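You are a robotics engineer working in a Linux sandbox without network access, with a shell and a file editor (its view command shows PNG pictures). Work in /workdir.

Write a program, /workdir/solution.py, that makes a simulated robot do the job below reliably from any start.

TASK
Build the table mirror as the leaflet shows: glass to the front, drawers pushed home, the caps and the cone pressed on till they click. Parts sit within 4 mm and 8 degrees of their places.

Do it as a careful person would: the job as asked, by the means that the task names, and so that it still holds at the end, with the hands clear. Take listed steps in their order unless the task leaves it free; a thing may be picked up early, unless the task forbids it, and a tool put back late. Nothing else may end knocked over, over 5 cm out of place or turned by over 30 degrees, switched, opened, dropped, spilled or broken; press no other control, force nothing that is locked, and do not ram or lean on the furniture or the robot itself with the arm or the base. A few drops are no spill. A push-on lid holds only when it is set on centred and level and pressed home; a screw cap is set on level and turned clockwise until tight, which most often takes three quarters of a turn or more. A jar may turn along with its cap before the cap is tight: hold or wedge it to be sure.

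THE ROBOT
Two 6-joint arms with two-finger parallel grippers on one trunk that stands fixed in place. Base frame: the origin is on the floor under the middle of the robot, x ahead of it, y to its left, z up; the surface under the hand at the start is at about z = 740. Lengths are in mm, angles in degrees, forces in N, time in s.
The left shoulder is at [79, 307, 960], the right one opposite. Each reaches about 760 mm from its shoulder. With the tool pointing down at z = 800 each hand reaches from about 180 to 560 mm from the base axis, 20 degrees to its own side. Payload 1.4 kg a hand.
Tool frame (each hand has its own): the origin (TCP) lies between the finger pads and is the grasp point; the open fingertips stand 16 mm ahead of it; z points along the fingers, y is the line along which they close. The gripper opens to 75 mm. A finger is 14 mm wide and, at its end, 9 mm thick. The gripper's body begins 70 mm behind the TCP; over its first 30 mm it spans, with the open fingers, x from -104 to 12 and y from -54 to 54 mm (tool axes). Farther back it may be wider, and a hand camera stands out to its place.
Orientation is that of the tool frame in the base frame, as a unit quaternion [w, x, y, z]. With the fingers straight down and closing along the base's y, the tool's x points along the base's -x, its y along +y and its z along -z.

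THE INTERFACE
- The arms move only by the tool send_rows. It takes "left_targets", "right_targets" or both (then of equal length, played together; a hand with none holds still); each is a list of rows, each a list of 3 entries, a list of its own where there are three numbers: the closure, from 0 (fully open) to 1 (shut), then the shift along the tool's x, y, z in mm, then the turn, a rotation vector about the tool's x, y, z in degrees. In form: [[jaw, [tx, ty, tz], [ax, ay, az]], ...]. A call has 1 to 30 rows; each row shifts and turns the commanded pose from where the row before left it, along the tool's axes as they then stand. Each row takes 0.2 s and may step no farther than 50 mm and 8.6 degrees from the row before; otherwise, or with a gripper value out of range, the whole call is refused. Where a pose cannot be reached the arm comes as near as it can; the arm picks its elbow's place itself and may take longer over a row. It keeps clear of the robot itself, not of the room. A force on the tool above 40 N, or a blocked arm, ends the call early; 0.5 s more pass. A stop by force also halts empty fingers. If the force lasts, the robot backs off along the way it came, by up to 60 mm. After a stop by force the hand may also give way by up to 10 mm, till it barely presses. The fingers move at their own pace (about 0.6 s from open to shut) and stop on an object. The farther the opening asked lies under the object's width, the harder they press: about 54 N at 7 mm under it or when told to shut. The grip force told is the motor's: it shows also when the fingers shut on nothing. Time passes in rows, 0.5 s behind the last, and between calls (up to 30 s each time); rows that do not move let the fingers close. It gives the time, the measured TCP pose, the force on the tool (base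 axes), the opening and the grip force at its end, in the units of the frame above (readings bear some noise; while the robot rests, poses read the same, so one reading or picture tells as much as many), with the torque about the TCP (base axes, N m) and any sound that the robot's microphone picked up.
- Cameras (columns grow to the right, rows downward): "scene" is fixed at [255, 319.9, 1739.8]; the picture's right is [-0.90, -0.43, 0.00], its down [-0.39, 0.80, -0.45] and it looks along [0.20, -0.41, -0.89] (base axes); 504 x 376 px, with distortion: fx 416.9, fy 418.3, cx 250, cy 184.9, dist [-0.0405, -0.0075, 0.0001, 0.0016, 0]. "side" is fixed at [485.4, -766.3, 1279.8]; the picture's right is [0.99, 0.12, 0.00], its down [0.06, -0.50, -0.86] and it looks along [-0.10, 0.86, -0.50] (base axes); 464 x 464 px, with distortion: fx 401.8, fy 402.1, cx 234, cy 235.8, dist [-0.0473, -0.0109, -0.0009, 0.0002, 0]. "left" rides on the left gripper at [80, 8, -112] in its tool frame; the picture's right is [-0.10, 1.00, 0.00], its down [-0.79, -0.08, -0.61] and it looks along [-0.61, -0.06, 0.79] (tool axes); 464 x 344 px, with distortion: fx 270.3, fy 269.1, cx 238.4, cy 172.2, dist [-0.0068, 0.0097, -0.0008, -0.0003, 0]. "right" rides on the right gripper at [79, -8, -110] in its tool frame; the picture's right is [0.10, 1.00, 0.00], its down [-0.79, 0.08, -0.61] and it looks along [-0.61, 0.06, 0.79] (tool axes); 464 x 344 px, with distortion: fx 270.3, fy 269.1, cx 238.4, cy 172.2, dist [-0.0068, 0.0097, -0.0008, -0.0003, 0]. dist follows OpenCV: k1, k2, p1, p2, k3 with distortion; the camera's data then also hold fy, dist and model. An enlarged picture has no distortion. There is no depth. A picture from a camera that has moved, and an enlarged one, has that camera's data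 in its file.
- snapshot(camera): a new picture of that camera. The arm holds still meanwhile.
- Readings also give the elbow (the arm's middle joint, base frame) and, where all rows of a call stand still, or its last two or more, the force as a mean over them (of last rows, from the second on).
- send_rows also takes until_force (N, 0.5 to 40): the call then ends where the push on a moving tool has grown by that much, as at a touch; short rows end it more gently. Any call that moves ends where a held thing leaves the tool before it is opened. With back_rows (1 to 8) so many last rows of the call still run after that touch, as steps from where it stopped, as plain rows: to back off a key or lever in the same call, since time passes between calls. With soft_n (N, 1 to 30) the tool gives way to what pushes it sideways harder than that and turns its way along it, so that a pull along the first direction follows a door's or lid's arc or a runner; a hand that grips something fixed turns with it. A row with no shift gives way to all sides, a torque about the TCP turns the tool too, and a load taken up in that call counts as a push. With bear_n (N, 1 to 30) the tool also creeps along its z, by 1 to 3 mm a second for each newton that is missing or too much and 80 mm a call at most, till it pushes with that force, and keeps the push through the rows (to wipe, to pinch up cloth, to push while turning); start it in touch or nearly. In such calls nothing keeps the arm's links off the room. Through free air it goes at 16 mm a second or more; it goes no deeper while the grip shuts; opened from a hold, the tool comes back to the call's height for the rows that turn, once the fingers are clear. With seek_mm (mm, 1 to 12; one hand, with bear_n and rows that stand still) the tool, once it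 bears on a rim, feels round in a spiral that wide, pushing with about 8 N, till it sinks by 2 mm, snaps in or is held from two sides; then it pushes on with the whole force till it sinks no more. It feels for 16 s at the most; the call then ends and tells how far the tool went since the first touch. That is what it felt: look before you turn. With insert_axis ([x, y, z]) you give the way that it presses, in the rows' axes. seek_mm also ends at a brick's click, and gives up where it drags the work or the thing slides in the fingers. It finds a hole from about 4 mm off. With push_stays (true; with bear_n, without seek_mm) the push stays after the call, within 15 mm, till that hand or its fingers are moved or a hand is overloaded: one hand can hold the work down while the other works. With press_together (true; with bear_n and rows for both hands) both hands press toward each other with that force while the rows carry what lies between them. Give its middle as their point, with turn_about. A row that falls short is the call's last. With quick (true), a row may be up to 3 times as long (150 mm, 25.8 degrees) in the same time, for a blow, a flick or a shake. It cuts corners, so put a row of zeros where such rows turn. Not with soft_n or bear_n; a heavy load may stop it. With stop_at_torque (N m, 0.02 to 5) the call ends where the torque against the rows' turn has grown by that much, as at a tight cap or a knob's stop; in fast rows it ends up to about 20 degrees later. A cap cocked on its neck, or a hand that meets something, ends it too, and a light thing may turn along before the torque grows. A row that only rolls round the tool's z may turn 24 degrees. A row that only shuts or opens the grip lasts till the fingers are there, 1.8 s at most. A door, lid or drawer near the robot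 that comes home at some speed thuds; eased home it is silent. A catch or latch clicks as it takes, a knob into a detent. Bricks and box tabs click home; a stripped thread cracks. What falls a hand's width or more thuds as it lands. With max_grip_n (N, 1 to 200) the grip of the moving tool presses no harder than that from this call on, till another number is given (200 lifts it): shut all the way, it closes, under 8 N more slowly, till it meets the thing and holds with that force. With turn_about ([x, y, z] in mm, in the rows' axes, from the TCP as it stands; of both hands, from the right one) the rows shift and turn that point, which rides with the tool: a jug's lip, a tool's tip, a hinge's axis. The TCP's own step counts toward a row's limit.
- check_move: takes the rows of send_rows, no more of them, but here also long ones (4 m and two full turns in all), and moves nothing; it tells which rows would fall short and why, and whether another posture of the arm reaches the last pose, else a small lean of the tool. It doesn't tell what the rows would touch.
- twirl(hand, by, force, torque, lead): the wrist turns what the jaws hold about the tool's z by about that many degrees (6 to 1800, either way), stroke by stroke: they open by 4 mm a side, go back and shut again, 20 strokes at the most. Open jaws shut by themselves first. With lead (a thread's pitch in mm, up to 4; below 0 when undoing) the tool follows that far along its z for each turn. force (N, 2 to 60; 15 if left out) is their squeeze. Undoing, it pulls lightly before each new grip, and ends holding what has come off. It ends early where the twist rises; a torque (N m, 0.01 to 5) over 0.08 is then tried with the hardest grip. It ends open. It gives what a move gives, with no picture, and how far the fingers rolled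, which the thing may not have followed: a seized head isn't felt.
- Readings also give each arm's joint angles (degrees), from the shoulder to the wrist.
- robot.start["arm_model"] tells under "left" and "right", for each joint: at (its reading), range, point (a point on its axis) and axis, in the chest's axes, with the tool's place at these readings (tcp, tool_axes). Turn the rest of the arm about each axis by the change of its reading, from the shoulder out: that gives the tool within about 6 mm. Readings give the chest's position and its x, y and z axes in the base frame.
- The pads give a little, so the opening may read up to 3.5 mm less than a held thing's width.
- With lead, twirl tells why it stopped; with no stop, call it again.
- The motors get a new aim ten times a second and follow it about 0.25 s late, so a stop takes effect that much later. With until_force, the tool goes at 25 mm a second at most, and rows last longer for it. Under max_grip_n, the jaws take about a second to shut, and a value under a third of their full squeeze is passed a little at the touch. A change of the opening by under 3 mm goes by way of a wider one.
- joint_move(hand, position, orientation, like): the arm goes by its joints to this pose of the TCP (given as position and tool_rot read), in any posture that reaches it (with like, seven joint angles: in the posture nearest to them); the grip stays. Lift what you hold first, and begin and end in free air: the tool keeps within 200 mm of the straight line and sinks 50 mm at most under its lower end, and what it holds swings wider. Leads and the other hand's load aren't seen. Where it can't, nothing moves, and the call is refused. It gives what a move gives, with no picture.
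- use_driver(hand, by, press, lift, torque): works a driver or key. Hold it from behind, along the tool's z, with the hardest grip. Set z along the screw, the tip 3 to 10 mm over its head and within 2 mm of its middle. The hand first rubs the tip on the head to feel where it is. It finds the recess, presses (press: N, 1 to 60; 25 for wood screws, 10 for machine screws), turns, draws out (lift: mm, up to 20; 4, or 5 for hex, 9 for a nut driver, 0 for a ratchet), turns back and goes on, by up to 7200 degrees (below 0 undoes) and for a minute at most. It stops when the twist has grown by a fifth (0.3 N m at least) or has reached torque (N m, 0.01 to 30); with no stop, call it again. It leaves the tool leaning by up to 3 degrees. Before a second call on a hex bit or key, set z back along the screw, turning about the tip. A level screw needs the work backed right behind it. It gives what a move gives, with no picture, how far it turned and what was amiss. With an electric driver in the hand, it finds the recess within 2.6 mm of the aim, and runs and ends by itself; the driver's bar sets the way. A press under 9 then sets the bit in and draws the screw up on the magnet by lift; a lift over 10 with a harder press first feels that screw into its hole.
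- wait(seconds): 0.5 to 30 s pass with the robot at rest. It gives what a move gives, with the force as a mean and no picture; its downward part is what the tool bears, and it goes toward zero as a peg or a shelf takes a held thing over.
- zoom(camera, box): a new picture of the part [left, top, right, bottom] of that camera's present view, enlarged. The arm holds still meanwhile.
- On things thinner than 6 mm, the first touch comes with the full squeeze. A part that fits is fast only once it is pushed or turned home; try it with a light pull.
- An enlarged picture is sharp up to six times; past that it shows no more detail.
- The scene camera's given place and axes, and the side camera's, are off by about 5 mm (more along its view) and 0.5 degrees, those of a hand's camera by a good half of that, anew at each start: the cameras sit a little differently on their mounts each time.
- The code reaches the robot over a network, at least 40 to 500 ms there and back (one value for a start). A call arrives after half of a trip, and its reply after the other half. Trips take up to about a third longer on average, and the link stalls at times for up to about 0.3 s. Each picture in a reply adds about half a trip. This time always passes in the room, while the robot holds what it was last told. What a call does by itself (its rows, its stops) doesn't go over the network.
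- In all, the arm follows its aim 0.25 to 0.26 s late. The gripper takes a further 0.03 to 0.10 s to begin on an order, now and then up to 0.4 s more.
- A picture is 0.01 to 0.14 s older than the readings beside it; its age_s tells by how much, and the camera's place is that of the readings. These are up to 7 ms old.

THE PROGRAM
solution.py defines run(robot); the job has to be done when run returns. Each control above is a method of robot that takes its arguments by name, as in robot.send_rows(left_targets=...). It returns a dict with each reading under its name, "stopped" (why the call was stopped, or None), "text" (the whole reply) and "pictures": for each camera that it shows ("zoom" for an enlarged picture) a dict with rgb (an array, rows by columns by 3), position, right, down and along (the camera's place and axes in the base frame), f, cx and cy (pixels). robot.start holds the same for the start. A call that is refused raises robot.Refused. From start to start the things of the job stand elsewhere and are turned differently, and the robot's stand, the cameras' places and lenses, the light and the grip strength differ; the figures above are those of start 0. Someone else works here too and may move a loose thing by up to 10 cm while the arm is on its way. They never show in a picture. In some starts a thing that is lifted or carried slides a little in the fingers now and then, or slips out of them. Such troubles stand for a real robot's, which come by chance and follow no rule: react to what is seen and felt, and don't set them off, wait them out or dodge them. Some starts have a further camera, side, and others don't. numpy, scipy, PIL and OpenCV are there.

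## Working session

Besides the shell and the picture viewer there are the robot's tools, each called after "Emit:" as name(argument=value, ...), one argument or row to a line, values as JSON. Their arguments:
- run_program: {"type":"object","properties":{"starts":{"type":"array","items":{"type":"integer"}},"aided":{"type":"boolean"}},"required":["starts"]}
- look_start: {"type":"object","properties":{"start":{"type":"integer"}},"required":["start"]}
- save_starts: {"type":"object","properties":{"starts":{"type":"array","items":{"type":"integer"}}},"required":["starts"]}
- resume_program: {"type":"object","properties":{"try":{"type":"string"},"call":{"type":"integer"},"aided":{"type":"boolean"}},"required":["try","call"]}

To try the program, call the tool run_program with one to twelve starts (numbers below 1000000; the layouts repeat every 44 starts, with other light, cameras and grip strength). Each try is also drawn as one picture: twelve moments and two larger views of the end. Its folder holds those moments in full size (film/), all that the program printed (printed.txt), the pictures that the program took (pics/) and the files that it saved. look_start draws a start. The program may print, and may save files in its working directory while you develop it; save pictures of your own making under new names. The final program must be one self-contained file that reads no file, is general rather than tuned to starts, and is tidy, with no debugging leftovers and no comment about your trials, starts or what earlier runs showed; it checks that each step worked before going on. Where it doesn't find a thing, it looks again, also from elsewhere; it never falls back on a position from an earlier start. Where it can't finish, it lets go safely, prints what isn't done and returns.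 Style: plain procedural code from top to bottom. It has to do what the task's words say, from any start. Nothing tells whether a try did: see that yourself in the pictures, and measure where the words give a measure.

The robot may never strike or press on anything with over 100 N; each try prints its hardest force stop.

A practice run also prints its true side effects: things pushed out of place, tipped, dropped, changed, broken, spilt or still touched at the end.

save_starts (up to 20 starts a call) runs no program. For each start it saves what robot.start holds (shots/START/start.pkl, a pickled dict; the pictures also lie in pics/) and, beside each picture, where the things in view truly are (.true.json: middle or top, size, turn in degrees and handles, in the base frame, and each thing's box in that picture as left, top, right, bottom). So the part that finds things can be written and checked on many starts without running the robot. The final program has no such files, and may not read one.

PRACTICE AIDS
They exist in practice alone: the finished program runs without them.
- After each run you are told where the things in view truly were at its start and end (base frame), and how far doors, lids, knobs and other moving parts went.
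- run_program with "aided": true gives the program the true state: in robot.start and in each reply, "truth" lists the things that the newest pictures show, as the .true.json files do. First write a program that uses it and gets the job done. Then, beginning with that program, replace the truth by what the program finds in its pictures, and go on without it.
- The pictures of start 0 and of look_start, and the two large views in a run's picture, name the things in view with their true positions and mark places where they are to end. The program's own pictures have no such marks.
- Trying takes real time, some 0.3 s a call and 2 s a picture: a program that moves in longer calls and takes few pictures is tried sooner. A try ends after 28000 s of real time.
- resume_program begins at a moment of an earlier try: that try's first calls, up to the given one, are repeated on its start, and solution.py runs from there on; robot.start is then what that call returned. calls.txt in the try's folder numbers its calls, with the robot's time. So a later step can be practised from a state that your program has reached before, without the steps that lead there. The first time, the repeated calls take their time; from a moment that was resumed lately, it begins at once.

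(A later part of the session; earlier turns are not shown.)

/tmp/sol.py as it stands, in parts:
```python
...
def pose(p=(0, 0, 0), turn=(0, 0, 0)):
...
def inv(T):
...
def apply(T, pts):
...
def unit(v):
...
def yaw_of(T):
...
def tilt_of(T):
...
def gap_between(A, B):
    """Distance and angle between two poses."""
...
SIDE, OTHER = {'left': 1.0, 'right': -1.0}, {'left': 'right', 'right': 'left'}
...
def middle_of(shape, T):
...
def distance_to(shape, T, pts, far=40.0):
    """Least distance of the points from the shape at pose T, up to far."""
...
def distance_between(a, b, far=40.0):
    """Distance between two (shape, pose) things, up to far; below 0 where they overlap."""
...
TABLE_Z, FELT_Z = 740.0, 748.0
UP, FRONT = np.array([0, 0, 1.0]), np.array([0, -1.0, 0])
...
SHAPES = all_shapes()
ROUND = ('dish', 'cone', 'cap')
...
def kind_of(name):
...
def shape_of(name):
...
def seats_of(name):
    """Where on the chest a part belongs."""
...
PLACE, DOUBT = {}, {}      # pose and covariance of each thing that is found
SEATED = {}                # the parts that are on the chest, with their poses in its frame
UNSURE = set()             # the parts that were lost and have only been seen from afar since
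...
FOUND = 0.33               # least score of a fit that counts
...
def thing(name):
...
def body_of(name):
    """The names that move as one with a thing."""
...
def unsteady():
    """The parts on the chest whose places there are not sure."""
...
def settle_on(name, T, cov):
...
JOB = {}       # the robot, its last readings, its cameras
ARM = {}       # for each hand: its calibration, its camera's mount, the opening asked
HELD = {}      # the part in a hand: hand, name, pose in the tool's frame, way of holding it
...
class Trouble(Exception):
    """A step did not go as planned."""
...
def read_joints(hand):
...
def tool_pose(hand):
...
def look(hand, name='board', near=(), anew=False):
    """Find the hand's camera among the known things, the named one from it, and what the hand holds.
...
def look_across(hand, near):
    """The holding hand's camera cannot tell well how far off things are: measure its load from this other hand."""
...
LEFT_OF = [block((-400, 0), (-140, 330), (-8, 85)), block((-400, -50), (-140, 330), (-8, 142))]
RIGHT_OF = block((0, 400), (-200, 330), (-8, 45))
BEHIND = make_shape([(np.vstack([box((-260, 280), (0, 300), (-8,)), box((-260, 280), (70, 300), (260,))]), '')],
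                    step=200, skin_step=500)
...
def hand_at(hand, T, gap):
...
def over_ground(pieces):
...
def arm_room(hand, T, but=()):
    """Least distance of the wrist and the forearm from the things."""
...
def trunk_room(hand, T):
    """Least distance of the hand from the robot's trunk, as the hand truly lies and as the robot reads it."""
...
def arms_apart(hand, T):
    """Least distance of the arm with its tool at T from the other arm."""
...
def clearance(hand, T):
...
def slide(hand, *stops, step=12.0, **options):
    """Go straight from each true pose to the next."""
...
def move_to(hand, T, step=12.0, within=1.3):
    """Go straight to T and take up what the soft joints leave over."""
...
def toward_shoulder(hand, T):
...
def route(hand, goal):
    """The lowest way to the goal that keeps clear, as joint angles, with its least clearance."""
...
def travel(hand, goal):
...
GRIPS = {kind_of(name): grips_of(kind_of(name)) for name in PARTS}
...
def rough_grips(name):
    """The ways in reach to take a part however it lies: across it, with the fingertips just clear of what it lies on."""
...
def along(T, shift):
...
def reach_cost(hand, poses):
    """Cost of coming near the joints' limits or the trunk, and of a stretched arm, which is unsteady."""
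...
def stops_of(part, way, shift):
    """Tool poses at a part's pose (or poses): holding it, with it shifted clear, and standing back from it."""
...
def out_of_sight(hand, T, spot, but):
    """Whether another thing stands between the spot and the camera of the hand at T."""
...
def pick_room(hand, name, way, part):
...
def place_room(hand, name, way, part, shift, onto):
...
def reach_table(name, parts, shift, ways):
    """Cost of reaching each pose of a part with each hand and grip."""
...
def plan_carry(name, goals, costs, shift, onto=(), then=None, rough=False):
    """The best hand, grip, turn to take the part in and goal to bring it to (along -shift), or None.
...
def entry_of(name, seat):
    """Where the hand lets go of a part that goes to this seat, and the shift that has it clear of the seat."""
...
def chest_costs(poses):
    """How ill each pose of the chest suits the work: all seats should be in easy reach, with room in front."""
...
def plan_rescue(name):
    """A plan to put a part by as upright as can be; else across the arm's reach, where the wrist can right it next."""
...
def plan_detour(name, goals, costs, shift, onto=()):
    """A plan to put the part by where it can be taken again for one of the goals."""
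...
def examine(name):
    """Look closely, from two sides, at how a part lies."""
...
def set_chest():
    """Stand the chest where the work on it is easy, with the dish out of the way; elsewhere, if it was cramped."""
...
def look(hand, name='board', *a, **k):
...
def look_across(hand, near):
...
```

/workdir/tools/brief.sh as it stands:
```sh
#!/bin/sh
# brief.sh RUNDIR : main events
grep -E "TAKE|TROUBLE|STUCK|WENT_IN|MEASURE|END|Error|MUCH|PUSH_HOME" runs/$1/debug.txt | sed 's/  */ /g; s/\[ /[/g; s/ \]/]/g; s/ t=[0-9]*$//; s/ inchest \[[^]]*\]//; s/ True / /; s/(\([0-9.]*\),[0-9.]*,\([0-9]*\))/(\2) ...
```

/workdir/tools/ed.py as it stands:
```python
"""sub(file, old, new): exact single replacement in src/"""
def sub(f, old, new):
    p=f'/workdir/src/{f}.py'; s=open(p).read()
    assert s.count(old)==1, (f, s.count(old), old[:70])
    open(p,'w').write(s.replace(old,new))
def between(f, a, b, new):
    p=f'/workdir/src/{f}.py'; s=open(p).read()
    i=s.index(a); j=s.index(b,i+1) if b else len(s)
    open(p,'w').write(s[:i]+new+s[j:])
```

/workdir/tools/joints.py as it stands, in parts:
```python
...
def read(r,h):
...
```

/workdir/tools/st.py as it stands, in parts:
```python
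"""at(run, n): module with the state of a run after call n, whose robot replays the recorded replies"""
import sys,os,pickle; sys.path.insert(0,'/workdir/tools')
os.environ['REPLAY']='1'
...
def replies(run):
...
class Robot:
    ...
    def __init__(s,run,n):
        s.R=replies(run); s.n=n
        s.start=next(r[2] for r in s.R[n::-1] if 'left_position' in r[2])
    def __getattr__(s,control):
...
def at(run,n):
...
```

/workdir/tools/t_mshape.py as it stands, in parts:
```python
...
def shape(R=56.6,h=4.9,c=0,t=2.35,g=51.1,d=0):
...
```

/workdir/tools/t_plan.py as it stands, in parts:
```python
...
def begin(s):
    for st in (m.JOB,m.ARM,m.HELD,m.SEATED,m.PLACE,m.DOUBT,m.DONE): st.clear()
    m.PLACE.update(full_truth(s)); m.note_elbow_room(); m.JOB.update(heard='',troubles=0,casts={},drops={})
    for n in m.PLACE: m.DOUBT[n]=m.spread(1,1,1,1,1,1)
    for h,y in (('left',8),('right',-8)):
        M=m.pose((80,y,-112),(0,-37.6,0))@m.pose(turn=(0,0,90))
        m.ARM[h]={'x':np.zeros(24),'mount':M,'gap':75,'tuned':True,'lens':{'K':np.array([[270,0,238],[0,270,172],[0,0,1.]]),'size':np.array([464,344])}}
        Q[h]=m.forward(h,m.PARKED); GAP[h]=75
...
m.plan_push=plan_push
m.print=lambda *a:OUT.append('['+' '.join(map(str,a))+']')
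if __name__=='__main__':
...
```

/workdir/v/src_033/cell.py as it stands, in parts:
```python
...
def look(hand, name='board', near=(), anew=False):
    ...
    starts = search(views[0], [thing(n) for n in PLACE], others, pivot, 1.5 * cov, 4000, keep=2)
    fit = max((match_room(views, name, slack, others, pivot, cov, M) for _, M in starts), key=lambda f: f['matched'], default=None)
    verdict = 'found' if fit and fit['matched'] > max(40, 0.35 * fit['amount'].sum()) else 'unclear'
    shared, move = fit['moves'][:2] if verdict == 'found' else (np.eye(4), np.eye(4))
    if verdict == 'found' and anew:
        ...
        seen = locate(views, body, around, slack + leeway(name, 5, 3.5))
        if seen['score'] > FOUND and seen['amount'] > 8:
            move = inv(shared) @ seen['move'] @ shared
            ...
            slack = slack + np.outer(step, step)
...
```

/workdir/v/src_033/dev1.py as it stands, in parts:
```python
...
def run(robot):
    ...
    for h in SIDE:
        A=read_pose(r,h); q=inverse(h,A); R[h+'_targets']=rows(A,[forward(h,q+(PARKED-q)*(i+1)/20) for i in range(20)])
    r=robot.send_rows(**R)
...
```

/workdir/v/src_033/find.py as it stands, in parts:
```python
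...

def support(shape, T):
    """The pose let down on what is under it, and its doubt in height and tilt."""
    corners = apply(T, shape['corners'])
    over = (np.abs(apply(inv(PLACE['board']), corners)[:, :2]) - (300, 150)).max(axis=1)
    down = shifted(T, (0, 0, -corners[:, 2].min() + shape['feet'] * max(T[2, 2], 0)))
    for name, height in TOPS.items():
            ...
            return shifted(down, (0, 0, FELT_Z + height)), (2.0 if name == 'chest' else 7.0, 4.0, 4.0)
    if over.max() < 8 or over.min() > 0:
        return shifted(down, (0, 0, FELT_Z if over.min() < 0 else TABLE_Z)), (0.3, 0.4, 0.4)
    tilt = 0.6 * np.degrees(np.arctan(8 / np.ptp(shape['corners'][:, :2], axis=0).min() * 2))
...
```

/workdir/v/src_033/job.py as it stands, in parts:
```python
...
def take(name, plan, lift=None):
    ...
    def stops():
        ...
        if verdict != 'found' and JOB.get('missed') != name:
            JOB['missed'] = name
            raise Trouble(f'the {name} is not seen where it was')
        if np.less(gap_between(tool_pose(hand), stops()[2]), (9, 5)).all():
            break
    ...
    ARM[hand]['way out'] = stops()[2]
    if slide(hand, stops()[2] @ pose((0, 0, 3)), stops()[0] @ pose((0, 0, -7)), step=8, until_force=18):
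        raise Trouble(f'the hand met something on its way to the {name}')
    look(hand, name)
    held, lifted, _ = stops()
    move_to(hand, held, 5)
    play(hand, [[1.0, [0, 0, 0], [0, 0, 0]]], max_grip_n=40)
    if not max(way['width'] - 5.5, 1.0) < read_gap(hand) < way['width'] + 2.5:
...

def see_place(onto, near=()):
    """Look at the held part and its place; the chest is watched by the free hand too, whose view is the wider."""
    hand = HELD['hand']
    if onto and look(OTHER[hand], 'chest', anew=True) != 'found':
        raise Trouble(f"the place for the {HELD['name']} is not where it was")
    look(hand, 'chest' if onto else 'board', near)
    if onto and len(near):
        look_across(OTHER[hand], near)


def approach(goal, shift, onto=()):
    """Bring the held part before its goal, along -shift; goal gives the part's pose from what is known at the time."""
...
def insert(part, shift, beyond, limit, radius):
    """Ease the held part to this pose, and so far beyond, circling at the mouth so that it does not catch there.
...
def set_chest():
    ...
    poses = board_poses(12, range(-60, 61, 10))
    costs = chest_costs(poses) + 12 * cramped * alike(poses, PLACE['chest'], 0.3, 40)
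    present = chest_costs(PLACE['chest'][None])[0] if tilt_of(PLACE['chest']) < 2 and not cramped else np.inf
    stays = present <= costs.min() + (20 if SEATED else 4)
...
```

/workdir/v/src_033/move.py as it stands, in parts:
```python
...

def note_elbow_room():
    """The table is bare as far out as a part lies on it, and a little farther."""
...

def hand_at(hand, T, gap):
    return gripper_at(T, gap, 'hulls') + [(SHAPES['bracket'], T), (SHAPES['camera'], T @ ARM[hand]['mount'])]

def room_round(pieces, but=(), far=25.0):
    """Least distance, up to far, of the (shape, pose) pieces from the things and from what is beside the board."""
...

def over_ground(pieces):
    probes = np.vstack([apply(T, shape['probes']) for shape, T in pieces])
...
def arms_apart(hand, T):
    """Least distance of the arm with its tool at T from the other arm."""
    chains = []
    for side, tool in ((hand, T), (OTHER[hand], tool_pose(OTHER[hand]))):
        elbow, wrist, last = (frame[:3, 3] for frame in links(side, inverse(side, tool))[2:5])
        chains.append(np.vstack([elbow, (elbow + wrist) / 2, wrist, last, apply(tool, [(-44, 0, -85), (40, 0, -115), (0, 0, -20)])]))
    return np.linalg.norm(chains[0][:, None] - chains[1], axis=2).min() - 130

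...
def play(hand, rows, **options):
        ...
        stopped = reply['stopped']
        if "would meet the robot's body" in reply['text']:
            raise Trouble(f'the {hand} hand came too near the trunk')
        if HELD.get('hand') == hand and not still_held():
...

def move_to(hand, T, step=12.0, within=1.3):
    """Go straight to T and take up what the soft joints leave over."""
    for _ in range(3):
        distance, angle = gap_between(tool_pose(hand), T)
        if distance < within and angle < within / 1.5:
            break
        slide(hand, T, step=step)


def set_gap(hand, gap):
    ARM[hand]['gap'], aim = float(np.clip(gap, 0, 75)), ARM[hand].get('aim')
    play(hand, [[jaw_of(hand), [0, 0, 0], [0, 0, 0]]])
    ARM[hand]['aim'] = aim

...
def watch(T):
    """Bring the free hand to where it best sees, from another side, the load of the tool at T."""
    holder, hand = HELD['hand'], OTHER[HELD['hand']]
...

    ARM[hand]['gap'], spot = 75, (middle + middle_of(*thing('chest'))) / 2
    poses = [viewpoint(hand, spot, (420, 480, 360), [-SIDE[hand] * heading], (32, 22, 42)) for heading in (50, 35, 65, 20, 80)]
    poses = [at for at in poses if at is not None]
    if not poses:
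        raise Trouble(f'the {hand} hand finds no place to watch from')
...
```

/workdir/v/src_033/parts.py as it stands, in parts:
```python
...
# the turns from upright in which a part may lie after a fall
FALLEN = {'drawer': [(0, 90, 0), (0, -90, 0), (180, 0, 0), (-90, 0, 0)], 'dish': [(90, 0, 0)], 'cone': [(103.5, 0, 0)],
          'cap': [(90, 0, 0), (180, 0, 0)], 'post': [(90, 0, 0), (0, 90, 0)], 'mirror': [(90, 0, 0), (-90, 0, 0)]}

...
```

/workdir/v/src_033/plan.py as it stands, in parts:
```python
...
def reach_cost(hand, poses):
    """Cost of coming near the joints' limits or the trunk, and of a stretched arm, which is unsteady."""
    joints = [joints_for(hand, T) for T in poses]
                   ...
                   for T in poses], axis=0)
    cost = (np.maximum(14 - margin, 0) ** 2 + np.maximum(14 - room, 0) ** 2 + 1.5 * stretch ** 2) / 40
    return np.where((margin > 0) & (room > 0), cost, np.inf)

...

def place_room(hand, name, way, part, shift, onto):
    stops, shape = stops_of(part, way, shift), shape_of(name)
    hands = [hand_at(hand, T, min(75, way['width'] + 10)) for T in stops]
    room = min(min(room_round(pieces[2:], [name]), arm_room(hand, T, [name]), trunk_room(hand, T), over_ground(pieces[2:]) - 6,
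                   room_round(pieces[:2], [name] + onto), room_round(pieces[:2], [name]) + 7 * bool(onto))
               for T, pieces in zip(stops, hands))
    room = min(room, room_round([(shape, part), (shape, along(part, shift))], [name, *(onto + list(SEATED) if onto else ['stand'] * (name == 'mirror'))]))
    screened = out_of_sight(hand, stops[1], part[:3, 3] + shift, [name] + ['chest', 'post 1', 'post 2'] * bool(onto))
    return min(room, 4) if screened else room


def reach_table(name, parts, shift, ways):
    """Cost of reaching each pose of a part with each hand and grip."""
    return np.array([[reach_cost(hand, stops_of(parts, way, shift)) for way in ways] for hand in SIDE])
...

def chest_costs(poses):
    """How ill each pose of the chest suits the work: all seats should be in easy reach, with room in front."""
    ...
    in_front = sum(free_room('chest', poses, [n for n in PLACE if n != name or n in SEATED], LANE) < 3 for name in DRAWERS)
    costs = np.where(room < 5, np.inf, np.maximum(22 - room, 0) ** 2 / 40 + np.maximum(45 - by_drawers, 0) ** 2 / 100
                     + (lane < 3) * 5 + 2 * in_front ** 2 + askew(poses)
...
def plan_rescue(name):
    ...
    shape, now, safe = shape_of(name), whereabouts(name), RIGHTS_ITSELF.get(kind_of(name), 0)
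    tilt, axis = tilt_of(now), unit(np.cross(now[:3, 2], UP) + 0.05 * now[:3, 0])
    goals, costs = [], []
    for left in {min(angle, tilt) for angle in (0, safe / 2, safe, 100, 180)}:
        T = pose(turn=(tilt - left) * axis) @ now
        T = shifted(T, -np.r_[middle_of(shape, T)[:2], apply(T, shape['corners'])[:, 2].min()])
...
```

```bash
cd /workdir; cat > /tmp/e.py <<'E'
import sys; sys.path.insert(0,'tools')
from ed import *
# walls
between('move','def note_elbow_room','def hand_at','''BARE = (-325, 195)     # how far to the left of the board's middle, and behind it, the table is sure to be bare


def note_elbow_room():
    """The table is likely to be bare as far out as a part lies on it, and a little farther."""
    pts = np.vstack([apply(inv(PLACE['board']) @ PLACE[name], shape_of(name)['corners']) for name in PLACE if name != 'board'])
    left, back = JOB.get('elbow room', BARE)
    JOB['elbow room'] = min(left, pts[:, 0].min() - 34), max(back, pts[:, 1].max() + 25)


''')
between('move','def room_round','def over_ground','''def wall_room(probes, left, back, far):
    walls = [(LEFT_OF[0], (left, 0, 0)), (LEFT_OF[1], (left, 0, 0)), (RIGHT_OF, (335, 0, 0)), (BEHIND, (0, back, 0))]
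    return min(distance_to(shape, PLACE['board'] @ pose(at), probes, far) for shape, at in walls) + 4


def room_round(pieces, but=(), far=25.0):
    """Least distance, up to far, of the (shape, pose) pieces from the things and from what is beside the board."""
    probes = np.vstack([apply(T, shape['probes']) for shape, T in pieces])
    room = wall_room(probes, *BARE, far)
    if room < 6:
        room = min(6 + room / 12, wall_room(probes, *JOB['elbow room'], far))
    return min([room] + [distance_between(piece, thing(name), far) for piece in pieces for name in PLACE
                         if name != 'board' and name not in but])


''')
sub('move',"apply(tool, [(-44, 0, -85), (40, 0, -115), (0, 0, -20)])]))\n    return np.linalg.norm(chains[0][:, None] - chains[1], axis=2).min() - 130",
 "apply(tool, ends)]))\n    return np.linalg.norm(chains[0][:, None] - chains[1], axis=2).min() - 168")
sub('move','''    """Least distance of the arm with its tool at T from the other arm."""
    chains = []
''','''    """Least distance of the arm with its tool at T from the other arm, beyond what the robot keeps between them."""
    chains, ends = [], [(-80, 0, -85), (40, 0, -115), (0, 0, -30)]
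''')
sub('move','''        if "would meet the robot's body" in reply['text']:
            raise Trouble(f'the {hand} hand came too near the trunk')''','''        if 'would meet' in reply['text']:
            raise Trouble(f'the {hand} hand came too near the trunk or the other arm')''')
between('move','def move_to','def set_gap','''def move_to(hand, T, step=12.0, within=1.3):
    """Go straight to T and take up what the soft joints leave over; tells whether nothing held the hand off."""
    for tries in range(3):
        distance, angle = gap_between(tool_pose(hand), T)
        if tries and distance > 5:
            return False
        if distance < within and angle < within / 1.5:
            break
        slide(hand, T, step=step)
    return True


''')
between('move',"    poses = [at for at in poses if at is not None]\n    if not poses:",None,'''    for at in sorted((at for at in poses if at is not None), key=worth, reverse=True):
        if route(hand, at)[1] >= 0:
            return travel(hand, at)
''')
sub('move','''    """Bring the free hand to where it best sees, from another side, the load of the tool at T."""''',
 '''    """Bring the free hand, if it has a way, to where it best sees the load of the tool at T from another side."""''')
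sub('move',"for heading in (50, 35, 65, 20, 80)]","for heading in headings]")
sub('move',"    ARM[hand]['gap'], spot = 75, (middle + middle_of(*thing('chest'))) / 2\n",
"    ARM[hand]['gap'], spot = 75, (middle + middle_of(*thing('chest'))) / 2\n    headings = (50, 35, 65, 20, 80)[:max(5 - JOB['troubles'], 0)]\n")
between('job','def see_place','def approach','''def see_place(onto, near=()):
    """Look at the held part and its place; the chest is watched by the free hand too, whose view is the wider."""
    hand = HELD['hand']
    unwatched = bool(onto) and look(OTHER[hand], 'chest', anew=True) != 'found'
    if look(hand, 'chest' if onto else 'board', near, unwatched) != 'found' and unwatched:
        raise Trouble(f"the place for the {HELD['name']} is not where it was")
    if onto and len(near) and not unwatched:
        look_across(OTHER[hand], near)


''')
sub('job','''            JOB['missed'] = name
''','''            JOB['missed'] = name
            UNSURE.update({name} - {'chest'})
''')
sub('job','''    if slide(hand, stops()[2] @ pose((0, 0, 3)), stops()[0] @ pose((0, 0, -7)), step=8, until_force=18):
        raise Trouble(f'the hand met something on its way to the {name}')
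    look(hand, name)
    held, lifted, _ = stops()
    move_to(hand, held, 5)
''','''    met = slide(hand, stops()[2] @ pose((0, 0, 3)), stops()[0] @ pose((0, 0, -7)), step=8, until_force=18)
    if not met:
        look(hand, name)
    held, lifted, _ = stops()
    if met or not move_to(hand, held, 5):
        UNSURE.update({name} - {'chest'})
        raise Trouble(f'the hand met something on its way to the {name}')
''')
sub('cell',"if seen['score'] > FOUND and seen['amount'] > 8:","if seen['score'] > FOUND and seen['amount'] > 8 and (seen['share'] > 0.52 or name == 'chest'):")
sub('find',"    if over.max() < 8 or over.min() > 0:\n","    balanced = shape is not SHAPES['chest'] and np.mean(over) < 0 and beyond_board(middle_of(shape, T)) < -12\n    if over.max() < 8 or over.min() > 0 or balanced:\n")
sub('find',"    balanced = shape is not SHAPES['chest'] and np.mean(over) < 0 and","    balanced = shape is not SHAPES['chest'] and")
sub('find',"    over = (np.abs(apply(inv(PLACE['board']), corners)[:, :2]) - (300, 150)).max(axis=1)\n","    over = beyond_board(corners)\n")
sub('find',"def support(shape, T):",'''def beyond_board(pts):
    """How far the points lie outside the board's edge."""
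    return (np.abs(apply(inv(PLACE['board']), pts)[..., :2]) - (300, 150)).max(axis=-1)


def support(shape, T):''')
sub('parts',"'dish': [(90, 0, 0)], 'cone': [(103.5, 0, 0)],\n          'cap': [(90, 0, 0), (180, 0, 0)],","'dish': [(90, 0, 0), (180, 0, 0)],\n          'cone': [(103.5, 0, 0)], 'cap': [(90, 0, 0)],")
E
python3 /tmp/e.py; sed -n '/^def examine/,/^# ---/p' src/job.py | head -5; cat > /tmp/a.py <<'E'
import sys; sys.path.insert(0,'/workdir/tools')
from st import *
for run,n in (('033_start21',533),('032_start94',396)):
    m=at(run,n); m.JOB['now']=replies(run)[n][2]
    print(m.arms_apart('right',m.tool_pose('right')))
m=at('033_start27',456)
m.JOB['now']=replies('033_start27')[454][2] if 'left_position' in replies('033_start27')[454][2] else m.JOB['now']
print(m.PLACE['cap 2'].round(2))
ways=m.rough_grips('cap 2'); print(len(ways),sorted({w['pitch'] for w in ways}))
import collections
c=collections.Counter()
for w in ways:
    for h in m.SIDE:
        st=m.stops_of(m.PLACE['cap 2'],w,20*m.UP)
        if np.isfinite(m.reach_cost(h,st)): c[h,w['pitch'],m.pick_room(h,'cap 2',w,m.PLACE['cap 2'])>2.5]+=1
print(sorted(c.items()))
print(m.plan_rescue('cap 2'))
E
OMP_NUM_THREADS=1 python3 /tmp/a.py
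```

```text
def examine(name):
    """Look closely, from two sides, at how a part lies."""
    spot, views = middle_of(*thing(name)), []
    for hand, T in views_round(spot, (30, -30, 70, -70, 0, 110, -110), 4):
        if len(views) < 2 and not out_of_sight(hand, T, spot, [name]):
9.98925235970205
-5.014539618733323
[[   1.    -0.     0.   345.1]
 [  -0.    -1.    -0.  -233.9]
 [   0.     0.    -1.   765.3]
 [   0.     0.     0.     1. ]]
219 [-40, -32, -24, -16, -8, 0, 8, 16, 24, 32, 40, 48, 56]
[(('left', -40, np.False_), 1), (('left', -40, np.True_), 1), (('left', -32, np.False_), 1), (('left', -32, np.True_), 1), (('left', -24, np.True_), 1), (('left', 32, True), 6), (('left', 40, True), 6), (('left', 48, np.False_), 1), (('left', 48, np.True_), 6), (('left', 56, np.False_), 4), (('left', 56, np.True_), 2), (('right', -40, np.False_), 10), (('right', -40, np.True_), 5), (('right', -32, np.False_), 12), (('right', -32, np.True_), 7), (('right', -24, np.False_), 8), (('right', -24, np.True_), 11), (('right', -16, np.False_), 6), (('right', -16, True), 11), (('right', -8, np.False_), 6), (('right', -8, True), 11), (('right', 0, np.False_), 3), (('right', 0, np.True_), 14), (('right', 8, np.True_), 16), (('right', 16, np.True_), 15), (('right', 24, np.True_), 15), (('right', 32, np.False_), 1), (('right', 32, np.True_), 10), (('right', 40, np.False_), 1), (('right', 40, np.True_), 9), (('right', 48, np.False_), 5), (('right', 48, np.True_), 2), (('right', 56, np.False_), 4), (('right', 56, np.True_), 1)]
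None
```

```bash
cd /workdir; cat > /tmp/e.py <<'E'
import sys; sys.path.insert(0,'tools')
from ed import *
sub('move',".min() - 168",".min() - 175")
sub('plan','''    tilt, axis = tilt_of(now), unit(np.cross(now[:3, 2], UP) + 0.05 * now[:3, 0])
    goals, costs = [], []
    for left in {min(angle, tilt) for angle in (0, safe / 2, safe, 100, 180)}:
''','''    tilt, goals, costs = tilt_of(now), [], []
    options = {(min(angle, tilt), tuple(unit(np.cross(now[:3, 2], UP) + 0.05 * now[:3, 0]))) for angle in (0, safe / 2, safe, 100, 180)}
    if tilt > 160 and kind_of(name) in ROUND:
        options = [(left, s * np.cross(UP, toward_shoulder(hand, now))) for left in (90, 102) for s in (-1, 1) for hand in SIDE]
    for left, axis in options:
''')
sub('plan',"T = pose(turn=(tilt - left) * axis) @ now","T = pose(turn=(tilt - left) * np.array(axis)) @ now")
E
python3 /tmp/e.py; cat > /tmp/a.py <<'E'
import sys,time; sys.path.insert(0,'/workdir/tools')
from st import *
m=at('033_start27',456)
t=time.time(); p=m.plan_rescue('cap 2'); print(time.time()-t, p and (p['hand'],p['way']['pitch'],p['cost'],m.tilt_of(p['goal']),p['goal'][:3,3]))
m=at('032_start92',278)
print(m.UNSURE, m.PLACE['dish'].round(1))
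m.examine('dish')
t=time.time(); p=m.plan_rescue('dish'); print(time.time()-t, p and (p['hand'],p['way']['pitch'],p['cost'],m.tilt_of(p['goal']),p['goal'][:3,3]))
E
OMP_NUM_THREADS=1 python3 /tmp/a.py 2>&1 | cut -c1-420; python3 tools/mont.py v/m.png 1 1.3 /tmp/w/dbg/0284e.jpg
```

```text
16.958014488220215 None
{'dish'} [[  1.    0.   -0.  528.8]
 [  0.    1.    0.  157.7]
 [  0.   -0.    1.  747.9]
 [  0.    0.    0.    1. ]]
EXAMINE dish t=17
  l 17 d[ 178.  -313.2 -116.3]  p[477.6 190.6 865. ] F[-1.3  0.5 -0.6] gap 74.8 
LOOK l board found fix [1.  1.4 1.7] m 753/988
  l 9 d[36.8  8.6 -1.8]  p[510.  212.7 863.5] F[-3.7  0.9  0. ] gap 74.8 
LOOK l board found fix [-0.6 -1.2  0.5] m 674/873
SEEK dish 2 0.85(0.93,0.87,303) 0.64(0.70,0.88,401) 0.46(0.49,0.90,300) 0.43(0.46,0.89,302) 0.38(0.41,0.90,392) 0.30(0.33,0.87,397) 0.22(0.25,0.83,296) 0.20(0.22,0.89,372) 0.16(0.18,0.85,372) 0.35(0.38,0.92,391) 0.22(0.26,0.80,307) at [528.8 157.1 755. ] up [-0.  0. -1.] t180 true [([527.0, 157.0, 756.0], 180)]
9.333040714263916 None
```

View /workdir/v/m.png

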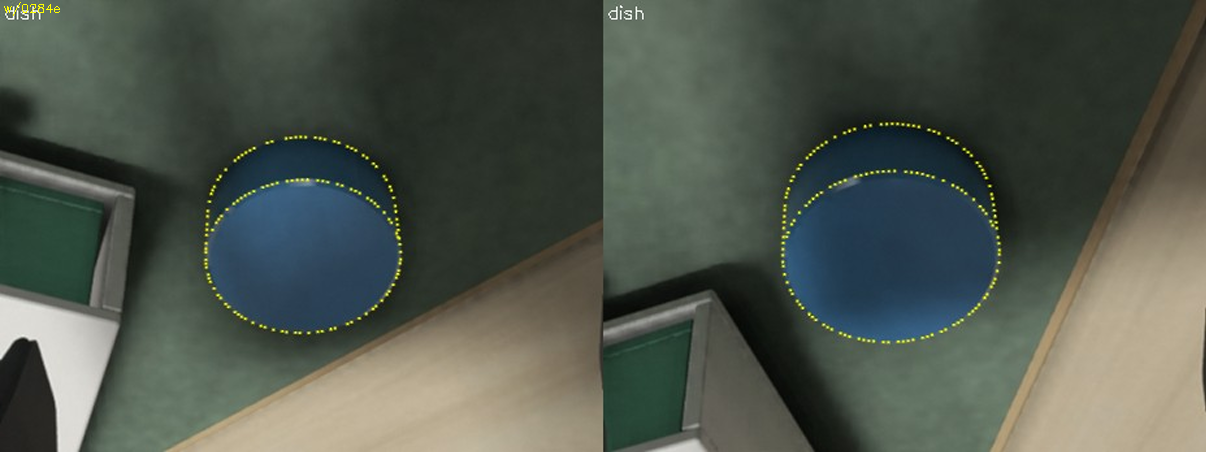

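```bash
cd /workdir; cat > /tmp/e.py <<'E'
import sys; sys.path.insert(0,'tools')
from ed import *
sub('plan','''    cost = (np.maximum(14 - margin, 0) ** 2 + np.maximum(14 - room, 0) ** 2 + 1.5 * stretch ** 2) / 40
    return np.where((margin > 0) & (room > 0), cost, np.inf)''','''    lowest = np.array([(-104, -54, -68, 1), (-104, 54, -68, 1), ARM[hand]['mount'] @ (0, -13, 0, 1), ARM[hand]['mount'] @ (0, -13, -26, 1)]).T
    aloft = (poses[0][..., 2, :] @ lowest).min(axis=-1) > FELT_Z + 8
    cost = (np.maximum(14 - margin, 0) ** 2 + np.maximum(14 - room, 0) ** 2 + 1.5 * stretch ** 2) / 40
    return np.where((margin > 0) & (room > 0) & aloft, cost, np.inf)''')
sub('plan','''"""Cost of coming near the joints' limits or the trunk, and of a stretched arm, which is unsteady."""''','''"""Cost of coming near the joints' limits, the trunk or the table, and of a stretched arm, which is unsteady."""''')
E
python3 /tmp/e.py; cat > /tmp/a.py <<'E'
import sys,time,collections; sys.path.insert(0,'/workdir/tools')
from st import *
def tr():
    log=[]
    pr,pl=m.pick_room,m.place_room
    def a(h,n,w,p): r=pr(h,n,w,p); log.append(('take',h,w['pitch'],r>2.5)); return r
    def b(h,n,w,p,s,o): r=pl(h,n,w,p,s,o); log.append(('put',h,w['pitch'],round(m.tilt_of(p)),r>2.5)); return r
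    m.pick_room,m.place_room=a,b
    return log
m=at('033_start27',456); log=tr()
M=m.ARM['left']['mount']; print(M.round(2))
t=time.time(); p=m.plan_rescue('cap 2'); print(time.time()-t, p and (p['hand'],p['way']['pitch'],p['cost'],m.tilt_of(p['goal']),p['goal'][:3,3]))
print(collections.Counter(log).most_common(8)); log.clear()
m=at('032_start92',278)
m._say=lambda *a:None
m.examine('dish')
t=time.time(); p=m.plan_rescue('dish'); print(time.time()-t, p and (p['hand'],p['way']['pitch'],p['cost'],m.tilt_of(p['goal']),p['goal'][:3,3]))
print(collections.Counter(log).most_common(8))
E
OMP_NUM_THREADS=1 python3 /tmp/a.py 2>&1 | cut -c1-420; sed -n '/^def tool_down/,/^def /p' src/geo.py
```

```text
[[  -0.1   -0.8   -0.6   80.3]
 [   1.    -0.1   -0.1    4. ]
 [  -0.    -0.6    0.8 -115.2]
 [   0.     0.     0.     1. ]]
10.324646234512329 ('right', 40, np.float64(14.957175632518007), np.float64(107.3482174036373), array([350.4, -81.8, 763.5]))
[(('put', 'right', 0, 107, np.False_), 5), (('take', 'right', -16, np.True_), 5), (('take', 'right', -8, True), 4), (('put', 'right', -8, 106, np.False_), 4), (('put', 'right', -8, 102, np.False_), 4), (('take', 'right', -24, np.False_), 4), (('put', 'right', -8, 103, np.False_), 3), (('take', 'right', -24, np.True_), 2)]
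5.920395851135254 ('left', -32, np.float64(18.329647263341403), np.float64(102.07908710416159), array([421.9, 227.1, 770.8]))
[(('put', 'left', 8, 102, np.False_), 55), (('put', 'left', 0, 102, np.False_), 43), (('put', 'left', -24, 102, np.False_), 33), (('put', 'left', -24, 102, np.True_), 13), (('take', 'left', 48, np.False_), 8), (('take', 'left', 8, np.False_), 4), (('take', 'left', -24, np.False_), 3), (('take', 'left', -32, np.False_), 3)]
def tool_down(p, heading=0.0, pitch=0.0, roll=0.0):
    """Tool pose whose camera faces along heading; pitch leans the fingers that way, roll sideways."""
    return pose(p, (0, 0, heading)) @ pose(turn=(roll, 0, 0)) @ pose(turn=(0, 180 - pitch, 0))
```

```bash
cd /workdir; grep -E "SET_CHEST|TAKE chest|PUT_DOWN|chest moved|TROUBLE" runs/033_start26/debug.txt | sed -n '/^\[193\]/,/^\[291\]/p' | cut -c1-130 | grep -v "^\[[0-9]*\]    chest moved \[[^]]*\] est XX" | head -24; cat > /tmp/a.py <<'E'
import sys,time,collections; sys.path.insert(0,'/workdir/tools')
from st import *
m=at('033_start26',193)
def fetch(name,goals,costs,shift,onto=()):
    print(len(goals),'goals',goals[costs.argmin()][:2,3].round(),round(m.yaw_of(goals[costs.argmin()])),costs.min(),'present',m.chest_costs(m.PLACE['chest'][None]))
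    p=m.plan_carry(name,goals,costs,shift); print('direct',p and p['cost'])
    d=m.plan_detour(name,goals,costs,shift); print('detour',d and (d['cost'],d['goal'][:2,3].round(),m.yaw_of(d['goal'])))
    if d:
        m.settle_on('chest',d['goal'],m.DOUBT['chest'])
        p=m.plan_carry(name,goals,costs,shift); print('then direct',p and p['cost'])
    raise SystemExit
m.fetch=fetch
print({n:m.middle_of(*m.thing(n))[:2].round() for n in m.PLACE})
m.set_chest()
E
OMP_NUM_THREADS=1 python3 /tmp/a.py 2>&1 | cut -c1-620
```

```text
[193] SET_CHEST t=427
[193] TAKE chest left pitch 0 w 22.4 cost 2.3 t=439
[196]    chest moved [-0.8 -0.4  0.   0.   0.   0.1] est [450.4  42.4 785. ] y-151.2 t0.0
[198]    chest moved [ 0.   0.   0.   0.   0.  -0.1] est [450.4  42.4 785. ] y-151.4 t0.0
[202] PUT_DOWN t=461
[213]    chest moved [1.7 0.2 0.  0.  0.  0.3] est [403.1 235.1 785. ] y-90.9 t0.0
[213] TROUBLE the chest cannot be brought to its place
[223] SET_CHEST t=522
[223] TAKE chest left pitch 12 w 22.4 cost 2.2 t=542
[226]    chest moved [ 0.1 -0.5  0.   0.   0.   0. ] est [402.8 235.4 785. ] y-90.9 t0.0
[228]    chest moved [-0.1  0.1  0.   0.   0.   0.1] est [402.7 235.5 785. ] y-90.8 t0.0
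[231] PUT_DOWN t=574
[246]    chest moved MUCH [ 0.7 -2.1  0.   0.   0.   0.1] est [519.   80.4 785. ] y-91.0 t0.0
[246] TROUBLE the chest cannot be brought to its place
[258] SET_CHEST t=673
[258] TAKE chest left pitch 12 w 22.4 cost 2.2 t=691
[261]    chest moved [-0.4  0.4  0.   0.   0.  -0.1] est [519.1  80.4 785. ] y-91.1 t0.0
[263]    chest moved [0.  0.2 0.  0.  0.  0.1] est [519.1  80.6 785. ] y-91.0 t0.0
[266] PUT_DOWN t=719
[280]    chest moved [ 1.4 -1.9  0.   0.   0.  -0.1] est [399.8  83.  785. ] y-91.3 t0.0
[280] TROUBLE the chest cannot be brought to its place
[290] SET_CHEST t=782
[300] PUT_DOWN t=813
[302] TROUBLE the pink drawer cannot be put there as it lies in the fingers
{'board': array([488.,  53.]), 'stand': array([ 539., -154.]), 'mirror': array([ 585., -154.]), 'post 1': array([ 492., -191.]), 'post 2': array([ 494., -112.]), 'cone': array([ 392., -206.]), 'cap 1': array([ 394., -146.]), 'cap 2': array([411., -75.]), 'dish': array([549., 231.]), 'purple drawer': array([391.,  19.]), 'green drawer': array([504.,  80.]), 'pink drawer': array([594., 315.]), 'chest': array([451.,  43.])}
SET_CHEST t=0
10 goals [464.  60.] -101 8.215034659328758 present [inf]
direct None
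detour None
```

```bash
cd /workdir; cat > /tmp/e.py <<'E'
import sys; sys.path.insert(0,'tools')
from ed import *
between('plan','def place_room','def reach_table','''def place_room(hand, name, way, part, shift, onto):
    stops, shape, own = stops_of(part, way, shift), shape_of(name), body_of(name)
    hands = [hand_at(hand, T, min(75, way['width'] + 10)) for T in stops]
    room = min(min(room_round(pieces[2:], own), arm_room(hand, T, own), trunk_room(hand, T), over_ground(pieces[2:]) - 6,
                   room_round(pieces[:2], own + onto), room_round(pieces[:2], own) + 7 * bool(onto))
               for T, pieces in zip(stops, hands))
    holders = onto + list(SEATED) if onto else ['stand'] * (name == 'mirror')
    room = min(room, room_round([(shape, part), (shape, along(part, shift))], own + holders))
    screened = out_of_sight(hand, stops[1], part[:3, 3] + shift, own + ['chest', 'post 1', 'post 2'] * bool(onto))
    return min(room, 4) if screened else room


''')
sub('plan','def chest_costs(poses):','def chest_costs(poses, least_room):')
sub('plan','costs = np.where(room < 5, np.inf,','costs = np.where(room < least_room, np.inf,')
sub('job','costs = chest_costs(poses) + 12','costs = chest_costs(poses, 5) + 12')
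sub('job',"present = chest_costs(PLACE['chest'][None])[0] if","present = chest_costs(PLACE['chest'][None], -1)[0] if")
E
python3 /tmp/e.py; OMP_NUM_THREADS=1 python3 /tmp/a.py 2>&1 | tail -4 | cut -c1-200; sed -i 's/range(20)/range(20)/' tools/dv.py; sed -n '/^def full_truth/,/^def /p' tools/dv.py
```

```text
  File "/tmp/a.py", line 5, in fetch
    print(len(goals),'goals',goals[costs.argmin()][:2,3].round(),round(m.yaw_of(goals[costs.argmin()])),costs.min(),'present',m.chest_costs(m.PLACE['chest'][None]))
                                                                                                                              ~~~~~~~~~~~~~^^^^^^^^^^^^^^^^^^^^^^^^
TypeError: chest_costs() missing 1 required positional argument: 'least_room'
def full_truth(s):
    W=truth_world(start_truth(s))
    if 'stand' not in W: W['stand']=W['mirror']@pose((0,-45,-64))
    if 'board' not in W: W['board']=W['stand']@pose((-205,-55,0))
    return W
```

Emit:
save_starts(
  starts=[20,21,22,23,24,25,26,27,64,65,66,67,68,69,70,71],
)

```text
shots/20: start.pkl, pics/000_scene.true.json, pics/000_right.true.json, pics/000_left.true.json, pics/000_side.true.json
shots/21: start.pkl, pics/000_scene.true.json, pics/000_right.true.json, pics/000_left.true.json, pics/000_side.true.json
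shots/22: start.pkl, pics/000_scene.true.json, pics/000_right.true.json, pics/000_left.true.json, pics/000_side.true.json
shots/23: start.pkl, pics/000_scene.true.json, pics/000_right.true.json, pics/000_left.true.json, pics/000_side.true.json
shots/24: start.pkl, pics/000_scene.true.json, pics/000_right.true.json, pics/000_left.true.json, pics/000_side.true.json
shots/25: start.pkl, pics/000_scene.true.json, pics/000_right.true.json, pics/000_left.true.json, pics/000_side.true.json
shots/26: start.pkl, pics/000_scene.true.json, pics/000_right.true.json, pics/000_left.true.json, pics/000_side.true.json
shots/27: start.pkl, pics/000_scene.true.json, pics/000_right.true.json, pics/000_left.true.json, pics/000_side.true.json
shots/64: start.pkl, pics/000_scene.true.json, pics/000_right.true.json, pics/000_left.true.json, pics/000_side.true.json
shots/65: start.pkl, pics/000_scene.true.json, pics/000_right.true.json, pics/000_left.true.json, pics/000_side.true.json
shots/66: start.pkl, pics/000_scene.true.json, pics/000_right.true.json, pics/000_left.true.json, pics/000_side.true.json
shots/67: start.pkl, pics/000_scene.true.json, pics/000_right.true.json, pics/000_left.true.json, pics/000_side.true.json
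shots/68: start.pkl, pics/000_scene.true.json, pics/000_right.true.json, pics/000_left.true.json, pics/000_side.true.json
shots/69: start.pkl, pics/000_scene.true.json, pics/000_right.true.json, pics/000_left.true.json, pics/000_side.true.json
shots/70: start.pkl, pics/000_scene.true.json, pics/000_right.true.json, pics/000_left.true.json, pics/000_side.true.json
shots/71: start.pkl, pics/000_scene.true.json, pics/000_right.true.json, pics/000_left.true.json, pics/000_side.true.json
```

```bash
cd /workdir; sed -i "s/,'present',m.chest_costs(m.PLACE\['chest'\]\[None\]))/)/" /tmp/a.py; OMP_NUM_THREADS=1 python3 /tmp/a.py 2>&1 | tail -3 | cut -c1-200
python3 - <<'E'
p='/workdir/tools/t_plan.py'; s=open(p).read()
s=s.replace("m.print=lambda","""_w=m.watch
def watch(T):
    _w(T)
    h=m.OTHER[m.HELD['hand']]
    if np.abs(m.read_joints(h)-m.PARKED).max()<4: OUT.append('NOWATCH')
m.watch=watch
m.examine=lambda n:m.UNSURE.discard(n)
m.print=lambda""").replace("m.DOUBT,m.DONE): st.clear()","m.DOUBT,m.DONE,m.UNSURE): st.clear()")
open(p,'w').write(s)
E
cat > tools/allplan.sh <<'E'
export OMP_NUM_THREADS=1; cd /workdir; L=$(ls shots | sort -n | awk '$1<44'); (python3 tools/t_plan.py $(echo "$L" | awk 'NR%2==1') > /tmp/p1.txt 2>&1 &  python3 tools/t_plan.py $(echo "$L" | awk 'NR%2==0') > /tmp/p2.txt 2>&1; wait); cat /tmp/p1.txt /tmp/p2.txt | sort -n | sed 's/\( LIM\)\+/ LIM/g; s/\[The mirror is built.\]/OK/; s/ cannot be brought to its place/ NO/g; s/ \/[lr]\[[^]]*\]//g; s/:[LR]p-\?[0-9]*\(l[0-9]*\)\?c/:/g; s/ [a-z ]\{4\}:[0-4]\b//g' 
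E
time sh tools/allplan.sh | cut -c1-260
```

```text
direct 8.912407026693431
detour (np.float64(8.768140277096515), array([458.,  54.]), np.float64(148.8409641036503))
then direct 8.912407026693431
0 > ches:5 >@(448,-86,-129) OK 32s n434
1 > ches:7 >@(462,91,-95) gree:5 > OK 25s n459
2 ches:6 >@(480,9,-93) dish:5 OK 16s n409
3 > ches:13 >@(463,2,-92) > > OK 25s n475
4 OK 30s n388
5 > ches:11 >@(469,45,-91) > > OK 17s n475
6 > >@(484,42,-94) OK 15s n431
7 > ches:7 >@(477,48,-90) OK 14s n430
8 ches:5 >@(485,-62,-89) > OK 18s n438
9 dish:6 > ches:11 >@(485,-1,-91) > OK 21s n452
10 > ches:12 >@(473,54,-90) > OK 19s n453
11 ches:9 >@(502,16,28) ches:8 >@(471,-19,-92) mirr:5 OK 17s n431
12 ches:10 >@(463,-96,-90) mirr:8 OK 18s n422
13 > ches:18 >@(458,39,-92) > > > OK 17s n498
14 ches:12 >@(464,-62,-89) > OK 15s n437
15 > ches:5 >@(496,86,-89) OK 12s n429
16 dish:5 > ches:22 >@(397,39,-90) pink:7 purp:8 > purp:7 gree:8 > gree:7 cone:9 [Trouble: the left hand has no free way] OK 29s n487
17 dish:7 > ches:5 >@(440,-60,-130) OK 27s n438
18 ches:5 >@(443,-100,-129) OK 18s n410
19 ches:17 >@(469,28,-90) > > > OK 17s n475
20 ches:7 >@(495,-34,-90) pink:6 > OK 14s n436
21 > ches:17 >@(378,69,-144) purp:9 > purp:8 > OK 27s n484
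22 ches:21 >@(370,-113,-30) gree:14 > [Trouble: the pink drawer NO] ches:13 >@(322,-113,-30) > [Trouble: the pink drawer NO] ches:12 >@(370,-113,-30) > [Trouble: the pink drawer NO] ches:13 >@(322,-113,-30) > [Trouble: the pink drawer NO] ches:12 >@(370,-113,-
23 > ches:6 >@(463,-117,-93) > OK 19s n467
24 ches:11 >@(460,-75,-91) gree:5 > > OK 20s n465
25 > ches:14 >@(387,-90,-150) > > [Trouble: the right hand has no free way] [Trouble: the left hand has no free way] [Trouble: the left hand has no free way] [Trouble: the left hand has no free way] [Trouble: the left hand has no free way] [Trouble: the left h
26 > ches:11 >@(464,75,-91) > OK 17s n454
27 > ches:5 >@(479,34,-95) OK 13s n427
real	7m32.916s
user	11m57.400s
sys	0m14.185s
```

```bash
cd /workdir; cat /tmp/p1.txt /tmp/p2.txt | grep -E "^(22|25) " | cut -c1-1100; sh tools/brief.sh 033_start22 "MEASURE\|WENT\|PUSH" | head -20;  grep "chest moved" runs/033_start22/debug.txt | sed -n '3p;4p;$p' | cut -c1-120
```

```text
22 ches:Rp12c21 >@(370,-113,-30) gree:Rp0c14 /r[.0,.3] pink:Lp30c0 > [Trouble: the pink drawer cannot be brought to its place] ches:Rp0c13 >@(322,-113,-30) pink:Lp15c0 > [Trouble: the pink drawer cannot be brought to its place] ches:Rp0c12 >@(370,-113,-30) pink:Lp30c0 > [Trouble: the pink drawer cannot be brought to its place] ches:Rp12c13 >@(322,-113,-30) pink:Lp0c1 > [Trouble: the pink drawer cannot be brought to its place] ches:Rp0c12 >@(370,-113,-30) pink:Lp36c1 > [Trouble: the pink drawer cannot be brought to its place] ches:Rp12c14 >@(322,-113,-30) pink:Lp36c0 > [Trouble: the pink drawer cannot be brought to its place] ches:Rp0c12 >@(370,-113,-30) pink:Lp15c0 > [Trouble: the pink drawer cannot be brought to its place] ches:Rp12c13 >@(322,-113,-30) pink:Lp30c0 > [Trouble: the pink drawer cannot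 be brought to its place] ches:Rp12c13 >@(370,-113,-30) pink:Lp15c0 > [Trouble: the pink drawer cannot be brought to its place] ches:Rp12c13 >@(322,-113,-30) pink:Rp30c0 > [Trouble: the pink drawer cannot be brought to its place] [Not done: mirror, post 1, post 2, pink drawer, purple drawe
25 dish:Lp12c1 > ches:Rp12c14 >@(387,-90,-150) pink:Lp24c2 /r[-.3,.2] purp:Lp0c1 > purp:Lp30c1 /r[-.0,.3] gree:Lp15c1 > gree:Lp30c0 /l[-.3,.4] cone:Rp12c0 dish:Lp12c0 [Trouble: the right hand has no free way] [Trouble: the left hand has no free way] [Trouble: the left hand has no free way] [Trouble: the left hand has no free way] [Trouble: the left hand has no free way] [Trouble: the left hand has no free way] [Trouble: the left hand has no free way] [Trouble: the left hand has no free way] [Trouble: the left hand has no free way] [Trouble: the left hand has no free way] [Trouble: the left hand has no free way] [Trouble: the left hand has no free way] [Not done: mirror, post 1, post 2, dish, cap 1, cap 2] 34s n289
[33] TAKE dish left pitch 12 w 44.2 cost 0.4
[53] TAKE chest right pitch 12 w 22.4 cost 20.6
[76] TAKE pink right pitch 40 w 58 cost 7.1
[98] pink moved MUCH [-0. 7. 0.7 -0.3 0.3 -0.1] r[-0.5 0.1 89.9]
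[98] TAKE pink right pitch 12 w 58 cost 5.0
[151] TAKE green right pitch 0 w 58 cost 8.0
[174] TAKE green right pitch 12 w 58 cost 6.5
[223] chest moved MUCH [3.2 0.3 0. 0. 0. -2.]
[223] TAKE purple right pitch 0 w 58 cost 6.0
[226] TROUBLE the purple is not seen where it was
[242] TAKE purple right pitch 0 w 58 cost 6.6
[261] TAKE purple right pitch 12 w 58 cost 6.8
[310] TAKE cone right pitch 12 w 23.8 cost 3.0
[324] held cone slid MUCH [0.7 -1.6 5.2 -10.7 -0.6 -0.] r[8.5 7.4 91.8]
[341] TAKE dish left pitch 12 w 44.2 cost 0.0
[371] TAKE post 1 right pitch 24 w 13.8 cost 0.0
[403] TAKE post 2 right pitch 24 w 13.8 cost 0.0
[407] post 2 moved MUCH [-0.9 -0.5 0.2 0.6 2.5 -0.4] r[-0.2 -1.4 1.4]
[438] TAKE mirror right pitch 15 w 9.8 cost 0.0
[469] STUCK mirror []
[76]    chest moved [-0.3  0.2 -0.   0.   0.   0. ] est [ 403.6 -106.7  785. ] y-90.1 t0.0
[109]    chest moved [-1.2 -0.2 -0.   0.   0.   0.1] est [ 402.4 -106.9  785. ] y-90.0 t0.0
[594]    chest moved [-0.2  0.2  0.   0.   0.   0.2] est [ 406.5 -105.7  785. ] y-91.4 t0.0
```

```bash
cd /workdir; cat > /tmp/a.py <<'E'
import sys; sys.path.insert(0,'/workdir/tools')
from t_plan import *
class Stop(Exception): pass
def rec():
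    if m.JOB['troubles']: raise Stop
    m.JOB['chest unset']=True
m.recover=rec
s=int(sys.argv[1])
try: m.run(s)
except Stop: pass
print(' '.join(OUT))
print({n:m.middle_of(*m.thing(n))[:2].round().tolist() for n in m.PLACE})
if s==22:
    name='pink drawer'; C=m.PLACE['chest']
    entry,shift=m.entry_of(name,m.seats_of(name)[0]); goal=C@entry; shift=C[:3,:3]@shift
    ways=[w for w in m.GRIPS['drawer'] if w['seats']]
    t=m.reach_table(name,goal[None],shift,ways)[...,0]
    for h,hand in enumerate(m.SIDE):
        print(hand,[(w['pitch'],round(t[h,k],1),round(m.place_room(hand,name,w,goal,shift,['chest']),1)) for k,w in enumerate(ways) if np.isfinite(t[h,k])])
else:
    for h in m.SIDE:
        T=m.tool_pose(h); print(h,T[:3,3].round(),m.read_joints(h).round(),m.arms_apart(h,T),m.clearance(h,T))
E
export OMP_NUM_THREADS=1; python3 /tmp/a.py 22 | sed 's/np.float64//g' & python3 /tmp/a.py 25; wait
```

```text
dish:Lp12c1 > ches:Rp12c14 >@(387,-90,-150) pink:Lp24c2 /r[-.3,.2] purp:Lp0c1 > purp:Lp30c1 /r[-.0,.3] gree:Lp15c1 > gree:Lp30c0 /l[-.3,.4] cone:Rp12c0 dish:Lp12c0 [Trouble: the right hand has no free way]
{'post 1': [372.0, -237.0], 'post 2': [372.0, -317.0], 'mirror': [462.0, -278.0], 'cap 1': [272.0, -212.0], 'cap 2': [272.0, -272.0], 'stand': [417.0, -277.0], 'board': [363.0, -72.0], 'dish': [483.0, 78.0], 'chest': [387.0, -90.0], 'pink drawer': [383.0, -84.0], 'purple drawer': [328.0, -116.0], 'green drawer': [439.0, -52.0], 'cone': [333.0, -96.0]}
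left [117. -13. 943.] [ 93.   1. 116.  49. 130.  68.] 23.08795736745617 23.08795736745617
right [327. -87. 868.] [ 37.  20. 106.  56. 102.  97.] 23.08795736745617 13.472269670657909
ches:Rp12c21 >@(370,-113,-30) gree:Rp0c14 /r[.0,.3] pink:Lp30c0 > [Trouble: the pink drawer cannot be brought to its place]
{'post 1': [344.0, -272.0], 'post 2': [344.0, -352.0], 'mirror': [434.0, -312.0], 'dish': [394.0, 33.0], 'cap 1': [244.0, -247.0], 'cap 2': [244.0, -307.0], 'cone': [244.0, -367.0], 'stand': [389.0, -312.0], 'board': [334.0, -107.0], 'chest': [370.0, -113.0], 'green drawer': [311.0, -87.0], 'purple drawer': [264.0, 58.0], 'pink drawer': [402.0, 133.0]}
left []
right [(-6, (0.0), (-2.9)), (0, (0.0), (-4.2)), (6, (0.0), (-4.3)), (12, (0.0), (-4.3)), (18, (0.0), (-4.4)), (24, (0.0), (-4.4)), (30, (0.0), (-4.3)), (36, (0.0), (-4.2)), (42, (0.0), (-4.2))]
```

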